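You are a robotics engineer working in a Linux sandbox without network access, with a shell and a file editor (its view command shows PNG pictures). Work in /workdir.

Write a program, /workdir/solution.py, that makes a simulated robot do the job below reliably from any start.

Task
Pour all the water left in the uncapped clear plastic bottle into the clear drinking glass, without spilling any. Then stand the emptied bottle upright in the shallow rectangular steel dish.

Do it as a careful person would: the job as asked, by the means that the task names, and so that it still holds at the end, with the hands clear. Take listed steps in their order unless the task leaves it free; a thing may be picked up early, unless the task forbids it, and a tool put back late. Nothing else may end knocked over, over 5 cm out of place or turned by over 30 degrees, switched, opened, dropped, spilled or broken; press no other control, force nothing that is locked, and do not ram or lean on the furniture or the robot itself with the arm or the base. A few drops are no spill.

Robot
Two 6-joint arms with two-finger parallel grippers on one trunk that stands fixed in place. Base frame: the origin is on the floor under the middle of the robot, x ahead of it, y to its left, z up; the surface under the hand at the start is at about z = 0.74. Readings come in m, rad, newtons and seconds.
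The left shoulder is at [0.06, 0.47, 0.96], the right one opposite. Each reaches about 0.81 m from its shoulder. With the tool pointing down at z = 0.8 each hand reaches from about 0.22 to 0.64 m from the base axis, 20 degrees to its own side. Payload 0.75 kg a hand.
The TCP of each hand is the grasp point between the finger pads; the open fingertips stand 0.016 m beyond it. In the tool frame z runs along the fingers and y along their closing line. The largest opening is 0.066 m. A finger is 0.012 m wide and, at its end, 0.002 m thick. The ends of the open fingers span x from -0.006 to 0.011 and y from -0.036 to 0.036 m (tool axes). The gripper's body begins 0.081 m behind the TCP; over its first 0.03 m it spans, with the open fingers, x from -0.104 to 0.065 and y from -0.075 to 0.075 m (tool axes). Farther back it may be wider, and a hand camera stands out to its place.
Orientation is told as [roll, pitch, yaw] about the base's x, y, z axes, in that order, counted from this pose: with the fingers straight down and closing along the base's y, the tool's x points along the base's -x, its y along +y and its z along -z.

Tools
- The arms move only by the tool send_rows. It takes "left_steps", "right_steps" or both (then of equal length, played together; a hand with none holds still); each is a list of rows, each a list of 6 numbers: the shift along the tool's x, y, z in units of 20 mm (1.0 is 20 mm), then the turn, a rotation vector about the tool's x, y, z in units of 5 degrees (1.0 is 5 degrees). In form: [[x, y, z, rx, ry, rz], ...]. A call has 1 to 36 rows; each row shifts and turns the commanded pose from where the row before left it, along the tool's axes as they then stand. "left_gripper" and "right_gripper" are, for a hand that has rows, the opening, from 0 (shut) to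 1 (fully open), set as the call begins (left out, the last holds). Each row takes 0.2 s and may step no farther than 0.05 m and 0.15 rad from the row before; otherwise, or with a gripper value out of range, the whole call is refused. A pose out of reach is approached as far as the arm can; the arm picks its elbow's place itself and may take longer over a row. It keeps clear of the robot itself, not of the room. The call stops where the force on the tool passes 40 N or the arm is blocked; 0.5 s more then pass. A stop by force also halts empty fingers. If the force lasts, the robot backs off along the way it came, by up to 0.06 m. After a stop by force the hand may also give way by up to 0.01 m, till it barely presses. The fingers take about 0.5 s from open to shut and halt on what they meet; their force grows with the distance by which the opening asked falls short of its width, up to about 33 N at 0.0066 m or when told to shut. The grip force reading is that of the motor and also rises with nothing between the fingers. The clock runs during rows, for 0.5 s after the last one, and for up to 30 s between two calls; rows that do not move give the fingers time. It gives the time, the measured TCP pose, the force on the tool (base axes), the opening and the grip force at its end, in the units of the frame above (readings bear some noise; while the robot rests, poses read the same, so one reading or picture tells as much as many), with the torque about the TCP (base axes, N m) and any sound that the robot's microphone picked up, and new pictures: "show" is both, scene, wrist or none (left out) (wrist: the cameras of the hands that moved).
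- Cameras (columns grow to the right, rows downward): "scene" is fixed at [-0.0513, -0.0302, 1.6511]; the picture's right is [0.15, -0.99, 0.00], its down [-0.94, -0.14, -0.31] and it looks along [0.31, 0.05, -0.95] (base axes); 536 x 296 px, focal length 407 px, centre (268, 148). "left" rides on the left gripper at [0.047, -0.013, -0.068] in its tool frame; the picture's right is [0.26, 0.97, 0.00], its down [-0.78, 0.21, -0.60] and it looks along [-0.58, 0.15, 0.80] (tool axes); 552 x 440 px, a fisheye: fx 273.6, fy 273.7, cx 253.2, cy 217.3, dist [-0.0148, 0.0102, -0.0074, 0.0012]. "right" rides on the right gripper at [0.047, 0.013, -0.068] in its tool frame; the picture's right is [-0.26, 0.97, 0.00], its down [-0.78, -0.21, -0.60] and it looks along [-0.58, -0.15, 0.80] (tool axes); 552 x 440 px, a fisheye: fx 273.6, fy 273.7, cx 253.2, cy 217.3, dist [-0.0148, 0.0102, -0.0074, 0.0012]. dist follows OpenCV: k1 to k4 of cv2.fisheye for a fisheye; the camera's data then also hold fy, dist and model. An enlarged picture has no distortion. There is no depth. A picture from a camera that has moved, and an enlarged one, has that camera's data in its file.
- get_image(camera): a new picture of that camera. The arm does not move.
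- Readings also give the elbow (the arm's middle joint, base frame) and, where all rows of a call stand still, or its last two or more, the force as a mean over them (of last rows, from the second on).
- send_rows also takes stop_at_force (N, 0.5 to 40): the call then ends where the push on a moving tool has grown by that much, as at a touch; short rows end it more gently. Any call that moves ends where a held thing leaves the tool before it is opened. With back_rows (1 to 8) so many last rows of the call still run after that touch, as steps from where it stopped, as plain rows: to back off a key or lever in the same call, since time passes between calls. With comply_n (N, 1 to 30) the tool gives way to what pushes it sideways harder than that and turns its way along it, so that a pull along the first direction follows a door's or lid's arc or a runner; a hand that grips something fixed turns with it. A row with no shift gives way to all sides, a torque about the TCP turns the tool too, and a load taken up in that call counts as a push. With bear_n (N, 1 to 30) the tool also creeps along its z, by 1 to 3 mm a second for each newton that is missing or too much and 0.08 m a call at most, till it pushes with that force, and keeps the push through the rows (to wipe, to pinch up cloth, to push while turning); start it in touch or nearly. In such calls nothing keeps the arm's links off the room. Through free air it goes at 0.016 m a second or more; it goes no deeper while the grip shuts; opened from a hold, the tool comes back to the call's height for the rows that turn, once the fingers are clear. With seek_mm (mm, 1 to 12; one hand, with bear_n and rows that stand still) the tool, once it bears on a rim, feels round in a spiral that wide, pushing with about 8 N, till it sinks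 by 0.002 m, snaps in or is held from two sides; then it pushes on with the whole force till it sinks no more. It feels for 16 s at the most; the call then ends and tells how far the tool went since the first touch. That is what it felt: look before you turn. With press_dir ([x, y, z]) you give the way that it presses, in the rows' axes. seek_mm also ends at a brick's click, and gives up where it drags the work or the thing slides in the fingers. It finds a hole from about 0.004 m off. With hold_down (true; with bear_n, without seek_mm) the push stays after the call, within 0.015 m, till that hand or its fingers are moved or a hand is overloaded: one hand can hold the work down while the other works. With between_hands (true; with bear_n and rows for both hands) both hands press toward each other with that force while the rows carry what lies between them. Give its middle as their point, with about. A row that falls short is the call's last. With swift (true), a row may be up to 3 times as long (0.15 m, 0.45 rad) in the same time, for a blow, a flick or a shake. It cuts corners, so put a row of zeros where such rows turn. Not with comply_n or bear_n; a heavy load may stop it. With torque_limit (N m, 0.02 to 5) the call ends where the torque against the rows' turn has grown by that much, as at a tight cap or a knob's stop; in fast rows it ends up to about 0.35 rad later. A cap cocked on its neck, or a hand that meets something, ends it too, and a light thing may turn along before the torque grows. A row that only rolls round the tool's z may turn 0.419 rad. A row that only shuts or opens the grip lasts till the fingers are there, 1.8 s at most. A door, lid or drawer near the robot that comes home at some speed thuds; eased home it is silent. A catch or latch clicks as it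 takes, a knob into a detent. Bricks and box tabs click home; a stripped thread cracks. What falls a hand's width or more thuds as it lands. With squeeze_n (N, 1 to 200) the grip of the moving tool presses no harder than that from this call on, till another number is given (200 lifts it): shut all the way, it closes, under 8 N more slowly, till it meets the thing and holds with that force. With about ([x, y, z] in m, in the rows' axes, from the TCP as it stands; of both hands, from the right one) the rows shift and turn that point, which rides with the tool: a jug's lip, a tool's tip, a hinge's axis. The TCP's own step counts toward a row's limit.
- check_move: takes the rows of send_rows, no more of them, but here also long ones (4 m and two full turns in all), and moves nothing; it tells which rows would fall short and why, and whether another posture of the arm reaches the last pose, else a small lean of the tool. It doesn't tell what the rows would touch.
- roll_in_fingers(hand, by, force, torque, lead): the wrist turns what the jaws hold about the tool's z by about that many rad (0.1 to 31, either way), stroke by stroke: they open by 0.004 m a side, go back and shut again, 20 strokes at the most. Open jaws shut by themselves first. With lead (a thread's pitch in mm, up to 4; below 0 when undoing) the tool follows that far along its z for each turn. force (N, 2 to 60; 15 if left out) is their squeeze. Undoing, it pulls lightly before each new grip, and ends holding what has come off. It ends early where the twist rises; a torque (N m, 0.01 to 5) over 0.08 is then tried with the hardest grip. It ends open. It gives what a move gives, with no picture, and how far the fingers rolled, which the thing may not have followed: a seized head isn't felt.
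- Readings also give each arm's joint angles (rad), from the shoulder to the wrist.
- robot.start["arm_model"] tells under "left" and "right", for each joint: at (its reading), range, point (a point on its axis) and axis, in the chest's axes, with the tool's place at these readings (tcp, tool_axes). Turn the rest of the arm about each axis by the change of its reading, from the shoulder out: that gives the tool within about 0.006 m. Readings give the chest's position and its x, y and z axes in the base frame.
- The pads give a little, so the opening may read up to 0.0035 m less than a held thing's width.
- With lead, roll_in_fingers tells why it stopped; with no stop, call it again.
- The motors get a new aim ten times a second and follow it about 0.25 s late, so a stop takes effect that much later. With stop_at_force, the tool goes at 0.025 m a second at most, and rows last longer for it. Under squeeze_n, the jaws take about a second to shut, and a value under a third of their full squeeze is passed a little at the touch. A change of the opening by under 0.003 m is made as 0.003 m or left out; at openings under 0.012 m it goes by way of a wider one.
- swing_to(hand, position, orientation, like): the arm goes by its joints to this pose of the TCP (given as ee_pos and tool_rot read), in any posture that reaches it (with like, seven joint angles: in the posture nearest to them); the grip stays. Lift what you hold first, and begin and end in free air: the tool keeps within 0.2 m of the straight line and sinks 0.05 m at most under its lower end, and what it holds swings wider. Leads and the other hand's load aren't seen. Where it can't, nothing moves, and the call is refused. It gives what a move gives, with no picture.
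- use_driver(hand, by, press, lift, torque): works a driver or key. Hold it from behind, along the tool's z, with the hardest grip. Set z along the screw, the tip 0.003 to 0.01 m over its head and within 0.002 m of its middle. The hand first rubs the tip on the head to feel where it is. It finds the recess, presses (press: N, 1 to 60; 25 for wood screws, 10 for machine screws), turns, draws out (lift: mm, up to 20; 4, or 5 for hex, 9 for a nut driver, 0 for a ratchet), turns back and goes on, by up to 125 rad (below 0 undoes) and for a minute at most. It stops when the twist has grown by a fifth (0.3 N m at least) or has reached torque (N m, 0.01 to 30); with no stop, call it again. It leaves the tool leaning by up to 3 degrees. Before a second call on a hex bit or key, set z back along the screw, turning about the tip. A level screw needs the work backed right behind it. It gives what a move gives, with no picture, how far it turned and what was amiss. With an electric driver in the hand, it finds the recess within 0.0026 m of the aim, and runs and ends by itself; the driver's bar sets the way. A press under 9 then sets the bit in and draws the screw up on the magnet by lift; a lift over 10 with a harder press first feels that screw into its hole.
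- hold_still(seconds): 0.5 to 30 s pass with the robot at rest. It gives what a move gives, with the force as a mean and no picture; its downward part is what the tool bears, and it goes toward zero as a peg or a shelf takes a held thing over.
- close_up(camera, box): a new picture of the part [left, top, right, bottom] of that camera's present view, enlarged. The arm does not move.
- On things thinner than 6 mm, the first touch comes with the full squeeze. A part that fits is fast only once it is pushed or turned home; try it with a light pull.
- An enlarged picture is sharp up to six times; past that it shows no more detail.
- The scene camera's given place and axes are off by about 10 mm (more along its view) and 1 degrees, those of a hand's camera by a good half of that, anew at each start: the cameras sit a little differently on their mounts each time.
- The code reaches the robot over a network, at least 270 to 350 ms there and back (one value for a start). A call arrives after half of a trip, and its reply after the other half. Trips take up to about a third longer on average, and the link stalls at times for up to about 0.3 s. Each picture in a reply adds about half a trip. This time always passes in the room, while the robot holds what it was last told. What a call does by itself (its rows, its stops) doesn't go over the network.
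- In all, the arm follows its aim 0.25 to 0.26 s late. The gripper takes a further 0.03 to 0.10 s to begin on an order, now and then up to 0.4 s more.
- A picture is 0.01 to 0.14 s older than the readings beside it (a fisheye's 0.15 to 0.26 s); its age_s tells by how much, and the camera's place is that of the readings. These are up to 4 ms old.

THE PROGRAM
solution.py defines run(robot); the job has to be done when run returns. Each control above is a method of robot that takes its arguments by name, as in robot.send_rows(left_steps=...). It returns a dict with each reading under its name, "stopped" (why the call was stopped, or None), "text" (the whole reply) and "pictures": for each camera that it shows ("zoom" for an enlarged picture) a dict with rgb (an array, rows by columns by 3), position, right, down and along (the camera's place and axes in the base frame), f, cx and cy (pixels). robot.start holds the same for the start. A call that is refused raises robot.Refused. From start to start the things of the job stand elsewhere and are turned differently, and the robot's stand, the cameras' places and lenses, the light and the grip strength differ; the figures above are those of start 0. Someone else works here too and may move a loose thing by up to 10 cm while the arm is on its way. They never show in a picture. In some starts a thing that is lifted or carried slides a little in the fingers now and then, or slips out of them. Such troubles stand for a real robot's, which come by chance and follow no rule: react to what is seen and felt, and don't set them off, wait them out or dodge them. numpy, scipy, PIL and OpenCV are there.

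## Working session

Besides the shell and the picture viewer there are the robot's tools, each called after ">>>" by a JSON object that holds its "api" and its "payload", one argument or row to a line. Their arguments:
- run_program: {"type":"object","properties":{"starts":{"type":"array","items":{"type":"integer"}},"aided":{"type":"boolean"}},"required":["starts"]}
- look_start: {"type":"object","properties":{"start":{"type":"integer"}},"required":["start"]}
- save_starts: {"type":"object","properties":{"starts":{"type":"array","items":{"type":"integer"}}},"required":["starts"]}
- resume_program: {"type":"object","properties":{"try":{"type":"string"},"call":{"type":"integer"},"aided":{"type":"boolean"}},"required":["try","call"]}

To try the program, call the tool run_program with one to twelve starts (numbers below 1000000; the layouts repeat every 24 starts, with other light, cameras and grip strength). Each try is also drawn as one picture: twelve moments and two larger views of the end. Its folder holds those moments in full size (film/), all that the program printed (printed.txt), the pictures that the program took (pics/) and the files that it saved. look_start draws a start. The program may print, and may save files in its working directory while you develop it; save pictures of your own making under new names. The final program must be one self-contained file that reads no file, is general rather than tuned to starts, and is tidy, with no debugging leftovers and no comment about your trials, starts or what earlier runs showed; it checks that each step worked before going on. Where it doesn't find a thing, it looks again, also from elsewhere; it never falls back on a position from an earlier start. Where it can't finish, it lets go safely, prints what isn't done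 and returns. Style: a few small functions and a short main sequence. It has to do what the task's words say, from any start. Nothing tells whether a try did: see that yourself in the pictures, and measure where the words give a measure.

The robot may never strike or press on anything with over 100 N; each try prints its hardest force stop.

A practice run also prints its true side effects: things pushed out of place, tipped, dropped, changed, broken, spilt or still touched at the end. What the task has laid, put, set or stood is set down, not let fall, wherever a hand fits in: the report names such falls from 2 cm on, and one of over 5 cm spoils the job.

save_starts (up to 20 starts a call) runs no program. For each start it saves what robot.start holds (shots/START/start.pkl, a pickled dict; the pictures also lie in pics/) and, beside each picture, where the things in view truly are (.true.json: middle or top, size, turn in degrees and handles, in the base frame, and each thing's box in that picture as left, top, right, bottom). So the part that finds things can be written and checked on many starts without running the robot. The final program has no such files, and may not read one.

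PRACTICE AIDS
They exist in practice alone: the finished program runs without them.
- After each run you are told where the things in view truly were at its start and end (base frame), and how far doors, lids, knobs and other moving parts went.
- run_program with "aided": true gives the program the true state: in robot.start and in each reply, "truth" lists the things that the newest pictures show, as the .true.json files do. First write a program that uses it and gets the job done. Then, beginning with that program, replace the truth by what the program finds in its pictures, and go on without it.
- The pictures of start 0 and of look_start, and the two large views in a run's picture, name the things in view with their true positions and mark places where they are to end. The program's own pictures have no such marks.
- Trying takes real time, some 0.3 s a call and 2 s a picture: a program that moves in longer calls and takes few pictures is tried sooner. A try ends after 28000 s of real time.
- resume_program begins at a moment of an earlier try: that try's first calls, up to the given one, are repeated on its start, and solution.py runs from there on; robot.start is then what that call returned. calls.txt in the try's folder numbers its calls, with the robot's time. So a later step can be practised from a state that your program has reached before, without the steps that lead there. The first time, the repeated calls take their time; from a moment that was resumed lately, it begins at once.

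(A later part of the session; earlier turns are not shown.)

```bash
cd /workdir/dev/v1; ls -la; cat build.sh; cat a_base.py b_arm.py
```

```text
total 120
drwxr-xr-x 2 agent agent  4096 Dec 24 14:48 .
drwxr-xr-x 3 agent agent  4096 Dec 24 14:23 ..
-rw-r--r-- 1 agent agent  2744 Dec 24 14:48 a_base.py
-rw-r--r-- 1 agent agent  8353 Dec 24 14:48 b_arm.py
-rwxr-xr-x 1 agent agent   318 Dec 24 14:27 build.sh
-rw-r--r-- 1 agent agent  7924 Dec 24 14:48 c_vision.py
-rw-r--r-- 1 agent agent 12014 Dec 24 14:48 d_steps.py
-rw-r--r-- 1 agent agent 31035 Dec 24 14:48 final.py
-rw-r--r-- 1 agent agent  1122 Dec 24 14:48 plan2.py
-rw-r--r-- 1 agent agent  1888 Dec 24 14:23 plan_test.py
-rw-r--r-- 1 agent agent   899 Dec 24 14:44 show.py
-rw-r--r-- 1 agent agent   779 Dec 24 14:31 t1.py
-rw-r--r-- 1 agent agent   643 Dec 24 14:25 t2.py
-rw-r--r-- 1 agent agent  1192 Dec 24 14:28 t3.py
-rw-r--r-- 1 agent agent  1321 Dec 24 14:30 t4.py
-rw-r--r-- 1 agent agent  1364 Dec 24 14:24 vis.py
-rw-r--r-- 1 agent agent  4614 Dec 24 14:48 z_harness.py
#!/bin/bash
cd /workdir/dev/v1
cat a_base.py b_arm.py c_vision.py d_steps.py > /workdir/dev/v1/final.py
if [ "$1" = final ]; then cp final.py /workdir/solution.py; else (cat final.py z_harness.py; echo "USE_TRUTH = $1") > /workdir/solution.py; fi
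python -m py_compile /workdir/solution.py; rm -rf /workdir/__pycache__
"""Pour the bottle's water into the glass, then stand the bottle in the dish.

One hand holds the bottle from the side, just under its neck, and pours by
rolling the wrist. The other hand is the eye: its camera measures the bottle
against the glass or the dish, which cancels the errors of the arms' readings.
"""
from collections import namedtuple
from itertools import islice

import cv2
import numpy as np
from scipy.spatial.transform import Rotation

UP = np.array([0.0, 0.0, 1.0])
FINGERS_DOWN = np.diag([-1.0, 1.0, -1.0])
TABLE = 0.74
STAND_EDGE = 0.19       # the robot's own stand ends before this x
GRIP = 0.18             # height of the grip above the bottle's foot
NECK = 0.033            # from the grip to the mouth
CARRY = 1.09            # grip height at which the foot clears the glass
DIP = np.radians(25)    # dip of the fingers at which their camera sees the whole bottle
LEVEL_POSTURE = [0.9, 0.3, 2.1, 0.0, -0.8, 0.0]
LOOK_POSTURE = [0.9, 0.2, 1.3, 0.0, 1.2, 0.0]
PARK_POSTURE = np.array([0.1, -0.2, 1.7, 0.0, 0.5, 0.0])

Pose = namedtuple("Pose", "p R")


class Failed(Exception):
    """A step could not be done."""


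# ---------------------------------------------------------------- geometry

def unit(vector):
    return vector / np.linalg.norm(vector, axis=-1, keepdims=True)


def turn(vector):
    """Rotation matrix of a rotation vector."""
    return cv2.Rodrigues(np.asarray(vector, float))[0]


def turn_of(matrix):
    return Rotation.from_matrix(matrix).as_rotvec()


def turn_between(a, b):
    """The least rotation that takes the unit vector a to b."""
    return turn(np.cross(a, b) / np.sinc(np.arccos(np.clip(a @ b, -1, 1)) / np.pi))


def at_height(point, z):
    return np.array([point[0], point[1], z])


def apart(a, b):
    """Distance between two places, seen from above."""
    return np.linalg.norm((a - b)[:2])


def level(heading):
    """Tool axes with level fingers and the camera underneath."""
    ahead = np.array([np.cos(heading), np.sin(heading), 0.0])
    return np.column_stack([-UP, np.cross(UP, ahead), ahead])


def camera_axes(picture):
    return np.column_stack([picture[key] for key in ("right", "down", "along")])


def project(picture, points):
    """Pixels of base-frame points, as complex numbers column + i * row."""
    local = (points - picture["position"]) @ camera_axes(picture)
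    across = local[..., 0] + 1j * local[..., 1]
    if "dist" in picture:
        angle = np.arctan2(abs(across), local[..., 2])
        bend = np.polyval([*picture["dist"][::-1], 1.0], angle ** 2)
        across *= angle * bend / (abs(across) + 1e-9)
    else:
        across /= np.maximum(local[..., 2], 1e-3)
    return picture["f"] * across + complex(picture["cx"], picture["cy"])


# ---------------------------------------------------------------- the arms

class Arm:
    """One arm, moved along joint paths with its friction lag made up for."""

    def __init__(self, robot, side):
        self.robot, self.side = robot, side
        self.inward = -1 if side == "left" else 1
        model, chest = robot.start["arm_model"][side], robot.start["chest position"]
        moving = np.ptp(model["range"], axis=1) > 0
        self.zero, self.limits, self.axes, self.points = (
            np.array(model[key])[moving] for key in ("at", "range", "axis", "point"))
        self.points += chest
        self.tool = Pose(np.add(model["tcp"], chest),
                         turn(turn_of(np.transpose(model["tool_axes"]))))
        self.moving = moving
        self.lag = np.zeros((2, 6))
        self.rising = np.zeros(6, int)
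        self.read(robot.start)
        self.sent = Pose(self.p, self.R)
        self.picked_at = None
        picture = robot.start["pictures"][side]
        self.mount = Pose(self.R.T @ (picture["position"] - self.p),
                          turn(turn_of(self.R.T @ camera_axes(picture))))

    def read(self, reply):
        self.p = np.array(reply[self.side + "_ee_pos"])
        angles = reply[self.side + "_tool_rot"]
        self.R = Rotation.from_euler("xyz", angles).as_matrix() @ FINGERS_DOWN
        self.q = np.array(reply[self.side + "_joint angles"])[self.moving]
        self.width = reply[self.side + "_width"]

    def forward(self, q):
        """The tool's pose at the joint angles q, and each joint's point and axis."""
        R, shift, joints = np.eye(3), np.zeros(3), []
        for angle, point, axis in zip(q - self.zero, self.points, self.axes):
            joints.append((R @ point + shift, R @ axis))
            step = turn(unit(axis) * angle)
            shift, R = shift + R @ (point - step @ point), R @ step
        return Pose(R @ self.tool.p + shift, R @ self.tool.R), np.array(joints)

    def solve(self, pose, q):
        """Joint angles near q that reach the pose, or None."""
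        for _ in range(40):
            now, joints = self.forward(q)
            miss = np.r_[pose.p - now.p, 0.2 * turn_of(pose.R @ now.R.T)]
            if np.linalg.norm(miss) < 1e-4:
                return np.array(q)
            points, axes = joints[:, 0], joints[:, 1]
            J = np.hstack([np.cross(axes, now.p - points), 0.2 * axes])
            step = J @ np.linalg.solve(J.T @ J + 1e-5 * np.eye(6), miss)
            q = np.clip(q + step * min(1, 0.4 / abs(step).max()), *self.limits.T)
        return None

    def joints_for(self, pose, q):
        q = self.solve(pose, q)
        if q is None:
            raise Failed(f"the {self.side} arm can't reach a place that it needs")
        return q

    def ease(self, poses, q):
        """How far (rad) the poses keep from joint limits, singularities and the stand."""
        least = 0.4
        for pose in poses:
            q = self.solve(pose, q)
            if q is None:
                return -1.0
            wrist = self.forward(q)[1][4, 0]
            housing = pose.p + pose.R @ [-0.1, 0.0, -0.1]
            least = min(least, *(q - self.limits[:, 0]), *(self.limits[:, 1] - q), abs(q[4]),
                        5 * (np.linalg.norm((wrist - self.points[0])[:2]) - 0.17),
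                        5 * max(housing[0] - STAND_EDGE + 0.04, housing[2] - 0.84))
        return least

    def swing(self, q):
        """Go to the joint angles q through free air; by way of parking if the wrist bends over."""
        if q[4] * self.q[4] < 0 and q is not PARK_POSTURE:
            self.park()
        like = np.zeros(len(self.moving))
        like[self.moving] = q
        rising = (q > self.q).astype(int)
        pose = self.forward(q + self.lag[rising, range(6)])[0]
        angles = Rotation.from_matrix(pose.R @ FINGERS_DOWN).as_euler("xyz")
        self.read(self.robot.swing_to(hand=self.side, position=pose.p.tolist(),
                                      orientation=angles.tolist(), like=like.tolist()))
        self.sent, self.rising = pose, rising
        self.learn_lag()

    def park(self):
        if abs(self.q - PARK_POSTURE).max() > 0.1:
            self.swing(PARK_POSTURE)

    def learn_lag(self):
        sent, reached = self.solve(self.sent, self.q), self.solve(Pose(self.p, self.R), self.q)
        if sent is not None and reached is not None and abs(self.q[4]) > 0.2:
            self.lag[self.rising, range(6)] = np.clip(sent - reached, -0.06, 0.06)

    def send(self, poses, **options):
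        """Command the poses, one a row. False if the robot stopped on the way."""
        rows = []
        for pose in poses:
            row = np.r_[self.sent.R.T @ (pose.p - self.sent.p) / 0.02,
                        turn_of(self.sent.R.T @ pose.R) / np.radians(5)]
            parts = int(max(np.linalg.norm(row[:3]) / 2.4, np.linalg.norm(row[3:]) / 1.6)) + 1
            for k in range(parts):
                back = turn(-row[3:] * np.radians(5) * k / parts)
                rows.append((np.r_[back @ row[:3], row[3:]] / parts).tolist())
            self.sent = pose
        for first in range(0, len(rows), 36):
            reply = self.robot.send_rows(**{self.side + "_steps": rows[first:first + 36]}, **options)
            self.read(reply)
            if reply["stopped"]:
                self.sent = Pose(self.p, self.R)
                if "left the tool" not in reply["stopped"]:
                    raise Failed(f"the {self.side} arm was stopped: {reply['stopped']}")
                return False
        return True

    def lead(self, poses):
        """The poses to command: each joint is led by its lag in the way that it turns."""
        last = q = self.joints_for(Pose(self.p, self.R), self.q)
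        for pose in poses + poses[-1:]:
            q = self.joints_for(pose, q)
            moved = abs(q - last) > 0.004
            self.rising = np.where(moved, q > last, self.rising)
            last = np.where(moved, q, last)
            yield self.forward(q + self.lag[self.rising, range(6)])[0]

    def follow(self, poses):
        """Pass through the poses in free air, and make sure of the last one."""
        for path in (poses, poses[-1:]):
            if not self.send(list(self.lead(path))):
                return
            self.learn_lag()
            miss = np.linalg.norm(self.p - poses[-1].p)
            if miss < 0.006:
                return
        if miss > 0.025:
            raise Failed(f"the {self.side} arm did not get where it was sent")

    def move(self, p, R, step=0.02):
        """Go straight to a pose, by at most step (m) a row."""
        twist = turn_of(R @ self.R.T)
        count = int(max(np.linalg.norm(p - self.p), 0.25 * np.linalg.norm(twist)) / step) + 1
        self.follow([Pose(self.p + (p - self.p) * k, turn(twist * k) @ self.R)
                     for k in np.linspace(0, 1, count + 1)[1:]])

    def fingers(self, opening):
        self.send(list(self.lead([Pose(self.p, self.R)] * 3)), **{self.side + "_gripper": opening})

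    def aim(self, point, bearing, elevation, distance):
        """The tool pose that shows the point in the part of the picture the fingers leave free."""
        sight = turn(UP * bearing) @ [np.cos(elevation), 0.0, -np.sin(elevation)]
        right = unit(np.cross(UP, sight))
        view = np.column_stack([right, np.cross(sight, right), sight])
        R = view @ turn([-np.radians(27), 0, 0]) @ self.mount.R.T
        return Pose(point - distance * sight - R @ self.mount.p, R)

    def look(self):
        return self.robot.get_image(camera=self.side)["pictures"][self.side]

    def zoom(self, points):
        """An enlarged picture of what lies round the points."""
        lens, axes = self.robot.start["pictures"][self.side], self.R @ self.mount.R
        pixels = project({**lens, "position": self.p + self.R @ self.mount.p,
                          **dict(zip(("right", "down", "along"), axes.T))}, points)
        corners = np.column_stack([pixels.real, pixels.imag])
        size = np.array(lens["rgb"].shape[1::-1])
        low = np.clip(corners.min(axis=0) - 12, 0, size - 41)
        high = np.clip(corners.max(axis=0) + 12, low + 40, size - 1)
        box = [int(value) for value in (*low, *high)]
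        return self.robot.close_up(camera=self.side, box=box)["pictures"]["zoom"]
```

```bash
cd /workdir/dev/v1; cat c_vision.py
```

```text
# ---------------------------------------------------------------- seeing

GREY, YELLOW, GREEN = range(3)
Thing = namedtuple("Thing", "name height outline turns least_match")


def curve(colour, points, weight):
    """Rows of (start, end, colour, weight), one for each piece of an edge."""
    count = len(points) - 1
    return np.c_[points[:-1], points[1:], np.full((count, 2), [colour, weight / count])]


def circle(colour, radius, z, weight, span=np.pi):
    angles = np.linspace(-span, span, int(20 * span))
    return curve(colour, np.c_[radius * np.cos(angles), radius * np.sin(angles), 0 * angles + z], weight)


def rectangle(length, width, z, weight):
    corners = np.array([[1, 1], [-1, 1], [-1, -1], [1, -1], [1, 1]]) * [length / 2, width / 2]
    return np.vstack([curve(GREY, np.linspace([*a, z], [*b, z], 16), weight / 4)
                      for a, b in zip(corners, corners[1:])])


def flanks(low, high, weight):
    """The two sides of a round body, seen from its x axis, between two (radius, z)."""
    return np.vstack([curve(GREY, np.linspace([0.002, side * low[0], low[1]],
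                                              [0.002, side * high[0], high[1]], 16), weight / 2)
                      for side in (-1, 1)])


# Origins: the grip on the bottle's axis, the middle of the glass's rim, the dish's floor.
BOTTLE = Thing("bottle", GRIP, np.vstack([
    circle(YELLOW, 0.0155, 0.2 - GRIP, 0.3),
    circle(GREEN, 0.032, 0.112 - GRIP, 0.3), circle(GREEN, 0.032, 0.064 - GRIP, 0.2, 1.4),
    flanks((0.032, 0.05 - GRIP), (0.032, 0.125 - GRIP), 0.2)]),
    [[lean, 0, 0] for lean in (-0.16, -0.08, 0, 0.08, 0.16)], 0.3)
GLASS = Thing("glass", 0.092, np.vstack([circle(GREY, 0.0372, 0.0, 0.45), circle(GREY, 0.04, 0.0, 0.45),
                                         flanks((0.037, -0.05), (0.0395, -0.005), 0.1)]), [[0, 0, 0]], 0.5)
DISH = Thing("dish", 0.002, np.vstack([rectangle(0.117, 0.087, 0.018, 0.65),
                                       rectangle(0.114, 0.084, 0.0, 0.35)]),
             [[0, 0, yaw] for yaw in np.radians(range(0, 180, 10))], 0.45)


def edge_map(layer, faint):
    """How surely each pixel lies on an edge, with twice the edge's direction as phase."""
    down, right = np.gradient(layer)
    along = down - 1j * right
    return along ** 2 / (abs(along) ** 2 + faint ** 2)


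def edge_maps(rgb):
    image = cv2.GaussianBlur(rgb.astype(np.float32), (0, 0), 0.7) + 12
    red, green, blue = np.moveaxis(np.log(image), 2, 0)
    tint = np.minimum(red, green) - blue - abs(red - green)
    leaf = green - np.maximum(red, blue)
    return np.array([edge_map(green, 0.025),
                     np.clip((tint - np.median(tint) - 0.15) / 0.3, 0, 1),
                     edge_map(np.maximum(leaf - np.median(leaf), 0.05), 0.03)], np.complex64)


def soften(maps, pixels):
    pairs = maps.view(np.float32).reshape(*maps.shape, 2)
    return np.array([cv2.GaussianBlur(pair, (0, 0), pixels) for pair in pairs]).view(np.complex64)[..., 0]


def match(picture, maps, outline, places, turns):
    """The share of the outline that lies on like edges, for each of the poses."""
    starts, ends = (project(picture, places[:, None] + outline[:, k:k + 3] @ turns.transpose(0, 2, 1))
                    for k in (0, 3))
    middle, way = (starts + ends) / 2, np.exp(-2j * np.angle(ends - starts) * (outline[:, 6] != YELLOW))
    rows, columns = np.rint(middle.imag).astype(int), np.rint(middle.real).astype(int)
    inside = (rows >= 0) & (rows < maps.shape[1]) & (columns >= 0) & (columns < maps.shape[2])
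    edges = maps[outline[:, 6].astype(int), rows * inside, columns * inside]
    return ((edges * way).real * inside) @ outline[:, 7] / outline[:, 7].sum()


def facing(picture, places, axis):
    """Axes for things at these places: z along the axis and x toward the camera."""
    side = unit(np.cross(axis, picture["position"] - places))
    return np.stack([np.cross(side, axis), side, axis + 0 * side], axis=-1)


def fit(picture, maps, thing, guess, shift, lean):
    """The best pose of the thing within about shift (m) and lean (rad) of the guess, and its match."""
    random = np.random.default_rng(0)
    R = guess.R if thing is DISH else facing(picture, guess.p, guess.R[:, 2])
    pivot = thing.outline[:, :3].mean(axis=0)
    centre = guess.p + R @ pivot
    sight = centre - picture["position"]
    scale = picture["f"] / np.linalg.norm(sight)
    spread = np.diag([shift] * 3 + [lean, lean, lean * (thing is DISH)]) ** 2
    spread[:3, :3] += np.outer(sight, sight) * 0.02 ** 2
    runs = [(np.r_[sight * nearer, 0, 0, 0], spread) for nearer in (-0.08, -0.04, 0, 0.04, 0.08)]
    softs = [soften(maps, blur) for blur in np.geomspace(max(0.5 * shift * scale, 1.5), 0.7, 4)]
    for level_of_detail in np.repeat(range(4), 5):
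        soft, shares = softs[level_of_detail], []
        for k, (mean, spread) in enumerate(runs):
            tries = random.multivariate_normal(mean, spread, 150, check_valid="ignore")
            turns = R @ Rotation.from_rotvec(tries[:, 3:]).as_matrix()
            matches = match(picture, soft, thing.outline, centre + tries[:, :3] - turns @ pivot, turns)
            matches -= (tries / np.repeat([0.06 * np.linalg.norm(sight), lean], 3)) ** 2 @ np.full(6, 0.003)
            best = tries[np.argsort(-matches)[:20]]
            runs[k] = best.mean(axis=0), 0.3 * spread + 0.7 * (best - mean).T @ (best - mean) / len(best)
            shares.append(matches.max())
    mean = runs[np.argmax(shares)][0]
    R = R @ turn(mean[3:])
    return Pose(centre + mean[:3] - R @ pivot, R), max(shares)


def search(picture, maps, thing, guess, reach):
    """The three likeliest poses of the thing within reach (m) of the guess."""
    sight = guess.p - picture["position"]
    distance, view = np.linalg.norm(sight), facing(picture, guess.p + UP, unit(sight))
    steps = [np.arange(-1.5 * reach - 0.02, 1.5 * reach + 0.02, distance * share) for share in (0.011, 0.011, 0.07)]
    offsets = np.stack(np.meshgrid(*steps), axis=-1).reshape(-1, 3) @ view.T
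    places = guess.p + offsets[(abs(offsets) < [reach, reach, 0.03]).all(axis=1)]
    soft, outline = soften(maps, 1.6), thing.outline[::3]
    turns = np.array([turn(vector) for vector in thing.turns])
    axes = facing(picture, places, guess.R[:, 2])
    parts = np.array_split(np.arange(len(places)), len(places) // 1000 + 1)
    matches = np.hstack([[match(picture, soft, outline, places[part], axes[part] @ R) for R in turns]
                         for part in parts])
    found = []
    for _ in range(3):
        j, k = np.unravel_index(np.argmax(matches), matches.shape)
        found.append(Pose(places[k], axes[k] @ turns[j]))
        matches[:, np.linalg.norm(np.cross(places - places[k], unit(places[k] - picture["position"])), axis=1) < 0.015] = -1
    return found


def surround(thing, pose, margin):
    """Points that enclose the thing with a margin (m)."""
    points = pose.p + thing.outline[:, :3] @ pose.R.T
    return np.vstack([points + step for step in margin * np.vstack([np.eye(3), -np.eye(3)])])


def spot(eye, thing, guess, reach):
    """The thing's pose within reach (m) of the guess, from where the eye is now, or None."""
    picture = eye.look()
    maps = edge_maps(picture["rgb"])
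    fits = [fit(picture, maps, thing, pose, 0.004, 0.06) for pose in search(picture, maps, thing, guess, reach)]
    pose, share = max(fits, key=lambda found: found[1])
    if share < 0.7 * thing.least_match:
        return None
    picture = eye.zoom(surround(thing, pose, 0.01))
    pose, share = fit(picture, edge_maps(picture["rgb"]), thing, pose, 0.002, 0.04)
    return pose if share > thing.least_match else None


def still_there(eye, thing, pose):
    picture = eye.zoom(surround(thing, pose, 0.01))
    maps = soften(edge_maps(picture["rgb"]), 1.5)
    return match(picture, maps, thing.outline, pose.p[None], pose.R[None])[0] > 0.5 * thing.least_match
```

```bash
cd /workdir/dev/v1; cat d_steps.py
```

```text
# ---------------------------------------------------------------- looking

def standing(thing, place):
    return Pose(at_height(place, TABLE + thing.height), np.eye(3))


def watch(eye, point, steepest=44):
    """Take the eye to one place after another from where it sees the point from aside and above."""
    if eye.width > 0.01:
        eye.fingers(0)
    for elevation in range(steepest, 20, -6):
        for bearing in (90, 70, 110, 50):
            distance = 0.44 + 0.004 * abs(elevation - 44)
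            view = eye.aim(point, eye.inward * np.radians(bearing), np.radians(elevation), distance)
            if view.p[0] > STAND_EDGE + 0.05 and eye.ease([view], LOOK_POSTURE) > 0.1:
                try:
                    eye.swing(eye.joints_for(view, LOOK_POSTURE))
                except eye.robot.Refused:
                    continue
                yield


def find(eye, thing, places, height, skip=0):
    """Look for a thing round the place where it was, from several sides if need be."""
    for _ in islice(watch(eye, at_height(places[thing.name], height)), skip, skip + 5):
        pose = spot(eye, thing, standing(thing, places[thing.name]), 0.15)
        if pose:
            places[thing.name] = pose.p
            return pose
    raise Failed(f"the {thing.name} was not found again")


def survey(arms):
    """Where the bottle, the glass and the dish stand, by name."""
    places = {}
    for x, y, elevation in ((0.35, 0.2, 56), (0.35, 0.03, 50), (0.35, 0.35, 56), (0.45, 0.1, 44), (0.3, -0.1, 44)):
        for eye in arms:
            middle = np.array([x, -eye.inward * y, 0.8])
            next(watch(eye, middle, elevation), None)
            for thing in (BOTTLE, GLASS, DISH):
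                pose = thing.name not in places and spot(eye, thing, standing(thing, middle), 0.24)
                if pose:
                    places[thing.name] = pose.p
            eye.park()
            if len(places) == 3:
                return places
    raise Failed(f"only these were found: {sorted(places)}")


def measure(hand, eye, target):
    """See the held bottle against the pose of a standing thing.

    Returns that thing's place in terms of the hand's readings and the
    bottle's true axis, or None if the bottle is not seen.
    """
    bottle = spot(eye, BOTTLE, Pose(hand.p, hand.R @ turn([0, -np.pi / 2, 0])), 0.07)
    if bottle is None:
        return None
    to_level = turn_between(target.R[:, 2], UP)
    return hand.p - to_level @ (bottle.p - target.p), to_level @ bottle.R[:, 2]


# ---------------------------------------------------------------- planning

def behind(place, R, distance, dip=0.0):
    """The pose that far behind the place, with the fingers dipped (rad) from the level axes R."""
    return Pose(place - distance * R[:, 2], R @ turn([0, dip, 0]))


def pour_pose(hand, rim, R, tilt, droop=0.0):
    """The hand's pose that has the mouth over the glass with the bottle tilted so far (degrees)."""
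    cos, sin, out = np.cos(np.radians(tilt)), np.sin(np.radians(tilt)), -hand.inward * R[:, 1]
    p = rim + 0.015 * out + (0.065 + 0.26 * max(cos, 0)) * UP - NECK * (cos * UP - sin * out)
    return Pose(at_height(p, min(p[2], CARRY)), turn(np.cross(out, UP) * np.radians(tilt + droop)) @ R)


def key_poses(hand, thing, place, R):
    """Poses that the hand must reach to do its work at the thing with the level axes R."""
    high, low = at_height(place, CARRY), at_height(place, TABLE + GRIP)
    if thing is BOTTLE:
        return [behind(high, R, 0.13), behind(low, R, 0.13, DIP), behind(low, R, 0.07, DIP),
                Pose(low, R), Pose(high, R)]
    if thing is GLASS:
        return [pour_pose(hand, standing(GLASS, place).p, R, tilt) for tilt in (0, 50, 90, 120, 145)]
    return [Pose(high, R), Pose(low, R), behind(low, R, 0.06), behind(high, R, 0.06)]


def plan(hand, thing, places):
    """The level tool axes that suit the work at the thing best, and the arm's ease with them."""
    place = places[thing.name]
    x, y = (place - hand.points[0])[:2]
    options = [level(np.arctan2(y, x) + hand.inward * angle) for angle in np.radians(range(0, 91, 10))]
    eases = [hand.ease(key_poses(hand, thing, place, R), LEVEL_POSTURE) for R in options]
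    best = np.argmax(eases - 0.003 * np.arange(len(options)))
    return options[best], eases[best]


def roles(arms, places):
    """The arms as (hand, eye): the hand is the one that reaches more of the job with ease."""
    def merit(arm):
        pick, tip, put = (plan(arm, thing, places)[1] for thing in (BOTTLE, GLASS, DISH))
        return min(pick, tip, 0.1), min(pick, tip, put)
    return sorted(arms, key=merit, reverse=True)


# ---------------------------------------------------------------- handling

def holding(hand):
    return 0.012 < hand.width < 0.06


def firm(hand):
    """Whether the fingers still sit on the bottle's taper and not up on its neck."""
    return 0.028 < hand.width < 0.046


def close_in(hand, place, R):
    """Bring the open fingers round the bottle, guided by the hand's own camera."""
    bottle = standing(BOTTLE, place)
    for distance, reach in ((0.13, 0.11), (0.07, 0.02)):
        hand.move(*behind(bottle.p, R, distance, DIP))
        bottle = spot(hand, BOTTLE, bottle, reach)
        if bottle is None:
            return False
    R = turn_between(UP, bottle.R[:, 2]) @ R
    hand.move(*behind(bottle.p, R, 0.05))
    hand.move(*behind(bottle.p, R, -0.004), 0.01)
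    return True


def clasp(hand):
    """Shut the fingers at the height where the taper has the right width."""
    place, R = hand.p, hand.R
    hand.fingers(0)
    for _ in range(2):
        if not holding(hand) or 0.034 < hand.width < 0.042:
            break
        place = place + UP * np.clip((hand.width - 0.038) / 0.62, -0.016, 0.016)
        hand.fingers(1)
        hand.move(place, R, 0.005)
        hand.fingers(0)
    return firm(hand)


def touch_down(hand):
    """Lower the bottle in small steps until the hand no longer follows."""
    start = Pose(hand.p, hand.R)
    for z in np.arange(hand.p[2] - 0.006, TABLE + GRIP - 0.06, -0.006):
        before = hand.p[2]
        hand.send(list(hand.lead([Pose(at_height(start.p, z), start.R)])))
        if not holding(hand) or (hand.p[2] > z + 0.007 and hand.p[2] > before - 0.003):
            return


def let_go(hand):
    """Open, draw back and rise."""
    place, R = hand.p, hand.R
    hand.fingers(1)
    hand.move(place - 0.06 * R[:, 2], R, 0.01)
    hand.move(at_height(hand.p, CARRY), level(np.arctan2(R[1, 2], R[0, 2])))


def pick_up(hand, eye, places):
    """Take the bottle and lift it; grip anew if it slides on the way up."""
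    for _ in range(10):
        bottle = find(eye, BOTTLE, places, 0.85)
        R = plan(hand, BOTTLE, places)[0]
        hand.swing(hand.joints_for(behind(at_height(bottle.p, CARRY), R, 0.13), LEVEL_POSTURE))
        hand.fingers(1)
        if not still_there(eye, BOTTLE, bottle):
            continue
        if close_in(hand, bottle.p, R) and clasp(hand):
            hand.picked_at = Pose(hand.p, hand.R)
            for z in (hand.p[2] + 0.04, CARRY):
                if firm(hand):
                    hand.move(at_height(hand.p, z), hand.picked_at.R, 0.012)
            if firm(hand):
                return
            put_back(hand)
        else:
            let_go(hand)
    raise Failed("the bottle could not be held")


def put_back(hand):
    """Stand the bottle where it was taken from."""
    place, R = hand.picked_at
    if apart(hand.p, place) > 0.02:
        hand.move(at_height(place, CARRY), R)
    if hand.p[2] > place[2] + 0.05:
        hand.move(place + 0.045 * UP, R, 0.015)
    touch_down(hand)
    let_go(hand)


def bring_over(hand, eye, thing, places, attempt):
    """Carry the bottle to above the thing. Returns its pose, or None if it has been moved."""
    place = places[thing.name]
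    eye.park()
    hand.move(at_height(place, CARRY), plan(hand, thing, places)[0])
    pose = find(eye, thing, places, 0.9 if thing is GLASS else 0.84, attempt % 2)
    return pose if apart(pose.p, place) < 0.06 else None


# ---------------------------------------------------------------- the job

def tip_out(hand, eye, glass, R):
    """Tilt the bottle stage by stage with its mouth kept over the glass, then right it again."""
    rim, out = standing(GLASS, hand.p).p, -hand.inward * R[:, 1]
    tilt, droop, stages = 0, 0.0, [68, 84, 96, 108, 120, 132]

    def tip(goal, rate):
        hand.move(*pour_pose(hand, rim, R, tilt, droop), 0.01)
        angles = np.linspace(tilt, goal, int(abs(goal - tilt) / rate) + 2)
        hand.follow([pour_pose(hand, rim, R, angle, droop) for angle in angles])
        return goal

    for _ in range(12):
        tilt = tip(stages[0], 4 if tilt < 68 else 0.8 if 80 < tilt < 110 else 1.5)
        if not (holding(hand) and still_there(eye, GLASS, glass)):
            break
        seen = measure(hand, eye, glass)
        if seen:
            miss, (rim, axis) = np.linalg.norm(seen[0] - rim), seen
            short = tilt - np.degrees(np.arctan2(-axis @ out, axis[2]))
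            droop = np.clip(droop + short, -10, 15)
            if miss > 0.01 and tilt == 68 or short > 5 and tilt == 132:
                continue
        elif tilt == 68:
            break
        stages.pop(0)
        if not stages:
            hand.robot.hold_still(seconds=2)
            break
    tip(0, 4)
    return not stages


def pour(hand, eye, places):
    for attempt in range(8):
        if not holding(hand):
            pick_up(hand, eye, places)
        glass = bring_over(hand, eye, GLASS, places, attempt)
        if holding(hand) and not firm(hand) and attempt < 3:
            eye.park()
            put_back(hand)
        elif glass and holding(hand) and tip_out(hand, eye, glass, level(np.arctan2(hand.R[1, 2], hand.R[0, 2]))):
            return
    raise Failed("the bottle could not be kept over the glass")


def rests_in(dish, bottle):
    """Whether the bottle stands upright on the floor of the dish."""
    foot = dish.R.T @ (bottle.p - GRIP * bottle.R[:, 2] - dish.p)
    return (abs(foot) < [0.03, 0.016, 0.01]).all() and bottle.R[:, 2] @ dish.R[:, 2] > np.cos(np.radians(7))


def lower_into(hand, eye, dish):
    """Steer the bottle upright over the middle of the dish and set it on the floor."""
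    floor, R = standing(DISH, hand.p).p, hand.R
    for gap in (0.09, 0.035, 0.035, 0.035, 0.035):
        hand.move(floor + (GRIP + gap) * UP, R, 0.012)
        seen = holding(hand) and still_there(eye, DISH, dish) and measure(hand, eye, dish)
        if not seen:
            return False
        floor, axis = seen
        R = turn_between(axis, UP) @ hand.R
        if gap < 0.05 and apart(hand.p - GRIP * axis, floor) < 0.004 and axis[2] > np.cos(np.radians(3)):
            break
    hand.move(floor + (GRIP + 0.01) * UP, R, 0.006)
    touch_down(hand)
    bottle = spot(eye, BOTTLE, standing(BOTTLE, dish.p), 0.03)
    return bool(bottle) and rests_in(dish, bottle)


def stand_in_dish(hand, eye, places):
    for attempt in range(6):
        if plan(hand, DISH, places)[1] < min(0.12, plan(eye, DISH, places)[1]):
            if holding(hand):
                eye.park()
                put_back(hand)
            hand, eye = eye, hand
        if not holding(hand):
            pick_up(hand, eye, places)
        dish = bring_over(hand, eye, DISH, places, attempt)
        if dish and holding(hand) and lower_into(hand, eye, dish):
            let_go(hand)
            places["bottle"] = dish.p
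            bottle = spot(eye, BOTTLE, standing(BOTTLE, dish.p), 0.05)
            if bottle and rests_in(dish, bottle) and still_there(eye, DISH, dish):
                return
        hand.move(at_height(hand.p, CARRY), hand.R)
    raise Failed("the bottle could not be stood in the dish")


def run(robot):
    arms = [Arm(robot, "left"), Arm(robot, "right")]
    places = survey(arms)
    hand, eye = roles(arms, places)
    pour(hand, eye, places)
    stand_in_dish(hand, eye, places)
```

```bash
cd /workdir/dev/v1; cat z_harness.py vis.py show.py; cat ../common.py; ls /workdir/runs
```

```text
# ================================================================ development harness
import pickle, inspect, traceback, builtins, time
np.set_printoptions(precision=3, suppress=True, linewidth=200)
LOG, CALLS, TRUE = [], [], {}
NAMES = {'bottle': 'water bottle', 'glass': 'tumbler', 'dish': 'steel parts dish', "bottle's neck": 'water bottle'}
_out = open('out.txt', 'w')
def note(*a): _out.write(' '.join(str(x) for x in a) + '\n'); _out.flush()
def where():
    names = [f.function for f in inspect.stack(0)[1:][::-1]]
    names = names[len(names) - names[::-1].index('run'):]
    return '/'.join(n for n in names if n not in ('call', 'send', 'follow', 'spot', 'move', 'still_there', '<lambda>'))
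class Spy:
    def __init__(s, robot): s.r = robot; s.start = robot.start; s.Refused = robot.Refused; s.pics = []; s.keep(robot.start)
    def keep(s, r):
        for t in r.get('truth') or []:
            if 'centre' in t: TRUE[t['name']] = t
    def __getattr__(s, name):
        def call(**kw):
            r = getattr(s.r, name)(**kw); s.keep(r)
            if name in ('get_image', 'close_up'):
                s.pics.append(list(r['pictures'].values())[0])
            else:
                side = kw.get('hand') or ('left' if 'left_steps' in kw else 'right'); b = TRUE.get('water bottle', {})
                extra = [l for l in r['text'].split('\n') if not l.startswith(('left_', 'right_', 'time', 'chest', 'left joints', 'right joints', 'truth'))]
                note(f"{r['time_s']:6.1f} {side[0]} {where():38s}", np.array(r[side + '_ee_pos']), 'w', r[side + '_width'], r['stopped'] or '', b.get('centre', ''), b.get('tilt', ''), b.get('foot_top_z', [''])[0], extra or '')
            return r
        return call
_spot, _run, _follow = spot, run, Arm.follow
def follow(self, poses):
    ok = _follow(self, poses); e = (self.p - poses[-1].p) * 1000
    CALLS.append(dict(side=self.side, err=e, lag=self.lag.copy(), q=self.q, where=where()))
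    if abs(e).max() > 4: note('         err', e.round(), 'lag', self.lag[:, 1])
    return ok
Arm.follow = follow
def true_pose(thing, guess):
    t = TRUE.get(NAMES[thing.name])
    if not t: return None
    c = np.array(t['centre'])
    if thing is DISH: return Pose(at_height(c, TABLE + 0.002), turn(UP * np.radians(t['yaw'])))
    if thing is GLASS: return Pose(at_height(c, 0.832), np.eye(3))
    axis = guess.R[:, 2]
    if t['tilt'] > 30:
        flat = unit(axis * [1, 1, 0]); a = np.radians(t['tilt']); axis = flat * np.sin(a) + UP * np.cos(a)
    return Pose(c + 0.074 * axis, turn_between(UP, axis))
def spot(eye, thing, guess, reach, *a):
    own = 'close_in' in where(); eye.robot.pics = []; t0 = time.process_time()
    got = _spot(eye, thing, guess, reach, *a); true = true_pose(thing, guess)
    if USE_TRUTH and not own and len(eye.robot.pics) < 2 and true and np.linalg.norm((true.p - guess.p)[:2]) < reach:
        eye.zoom(surround(thing, true, 0.035))
    LOG.append(dict(where=where(), side=eye.side, thing=thing.name, guess=tuple(guess), reach=reach, got=got and tuple(got), true=true and tuple(true),
                    pics=eye.robot.pics, truth={k: TRUE.get(k) for k in set(NAMES.values())}, arms={a.side: (a.p, a.R, a.width) for a in ARMS}))
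    note(f'   spot {len(LOG) - 1} {where()} {eye.side} {thing.name}', got and got.p, got and got.R[:, 2], 'off', got and true and got.p - true.p, f'{time.process_time() - t0:.1f}s')
    if USE_TRUTH and 'survey' in where():
        return got if got and true and apart(got.p, true.p) < 0.06 else None
    if USE_TRUTH and not (own and got):
        return true if true and np.abs((true.p - guess.p)[:2]).max() < reach else None
    return got
_still = still_there
def still_there(eye, thing, pose):
    eye.robot.pics = []; got = _still(eye, thing, pose); true = true_pose(thing, pose)
    LOG.append(dict(where=where(), side=eye.side, thing=thing.name, guess=tuple(pose), reach=0, got=tuple(pose), true=true and tuple(true), still=got,
                    pics=eye.robot.pics, truth={k: TRUE.get(k) for k in set(NAMES.values())}, arms={a.side: (a.p, a.R, a.width) for a in ARMS}))
    if not got and not USE_TRUTH: note(f'   still {len(LOG) - 1} {where()} {thing.name} NOT THERE')
    return apart(true.p, pose.p) < 0.015 if USE_TRUTH else got
ARMS = []
_init = Arm.__init__
def init(self, *a): _init(self, *a); ARMS.append(self)
Arm.__init__ = init
def run(robot):
    try: _run(Spy(robot))
    except Exception: note(traceback.format_exc()); builtins.print(traceback.format_exc()[-150:])
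    finally: pickle.dump(LOG, open('log.pkl', 'wb')); pickle.dump(CALLS, open('calls.pkl', 'wb'))
import sys,time,pickle; sys.path.insert(0,'/workdir/dev')
exec(''.join(open('/workdir/dev/v1/'+f).read() for f in ('a_base.py','b_arm.py','c_vision.py')))
from common import load
np.set_printoptions(precision=3,suppress=True,linewidth=220)
NAMES={'bottle':'water bottle','glass':'tumbler','dish':'steel parts dish',"bottle's neck":'water bottle'}
def draw(pic,items,size=400,pad=0.25,text=''):
    allp=np.concatenate([project(pic,P.p+t.outline[:,:3]@P.R.T) for t,P in items]) if items else np.array([0,552+440j])
    c=complex((allp.real.min()+allp.real.max())/2,(allp.imag.min()+allp.imag.max())/2); h=max(np.ptp(allp.real),np.ptp(allp.imag))*(0.5+pad)
    k=size/(2*h); M=np.array([[k,0,size/2-k*c.real],[0,k,size/2-k*c.imag]])
    im=cv2.warpAffine(np.ascontiguousarray(pic['rgb']),M,(size,size),flags=cv2.INTER_CUBIC)
    for t,P in items:
        u=(project(pic,P.p+(t.outline[:,:3]+t.outline[:,3:6])/2@P.R.T)-c)*k+size/2*(1+1j)
        for z in u: cv2.circle(im,(int(z.real*16),int(z.imag*16)),14,(255,0,255),-1,cv2.LINE_AA,4)
    cv2.putText(im,text,(3,14),0,0.45,(0,0,0),3); cv2.putText(im,text,(3,14),0,0.45,(255,255,0),1)
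    return im
def sheet(tiles,n,name='/workdir/dev/w.png'):
    tiles=list(tiles)
    while len(tiles)%n: tiles.append(0*tiles[0])
    cv2.imwrite(name,np.vstack([np.hstack(tiles[i:i+n]) for i in range(0,len(tiles),n)])[:,:,::-1])
from vis import *
TH={t.name:t for t in (BOTTLE,GLASS,DISH)}
def tile(run,i,k,size=400,crop=True):
    L=pickle.load(open(f'/workdir/runs/{run}/log.pkl','rb'))[i]; pic=L['pics'][min(k,len(L['pics'])-1)]
    items=[(TH[L['thing']],Pose(*L['got']))] if L['got'] else []
    if k==0 or not items:
        im=np.zeros((552,552,3),np.uint8); h,w=pic['rgb'].shape[:2]; im[:h,:w]=pic['rgb']
        for t,P in items:
            for z in project(pic,P.p+t.outline[::2,:3]@P.R.T): cv2.circle(im,(int(z.real),int(z.imag)),1,(255,0,255),-1)
        im=cv2.resize(im,(size,size),interpolation=cv2.INTER_AREA); cv2.putText(im,f"{run} {i} {L['thing']}",(3,size-5),0,0.45,(255,255,0),1); return im
    return draw(pic,items,size,0.1,f"{run} {i} {L['thing']}")
if __name__=='__main__':
    items=eval(sys.argv[1]); n=int(sys.argv[2]) if len(sys.argv)>2 else 4
    sheet([tile(r,i,k,1600//n) for r,i,k in items],n)
import pickle, json, numpy as np, glob, os
def load(s):
    d=pickle.load(open(f'/workdir/shots/{s}/start.pkl','rb'))
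    th={}
    for c in ['scene','left','right']:
        for t in json.load(open(f'/workdir/shots/{s}/pics/000_{c}.true.json'))['things']:
            k=t['name']+('_top' if 'top' in t else '')
            th.setdefault(k,t)
    return d,th
003_start19
004_start19
005_start0
005_start12
005_start6
006_start0
006_start12
006_start6
007_start0
007_start12
008_start1
008_start12
008_start19
```

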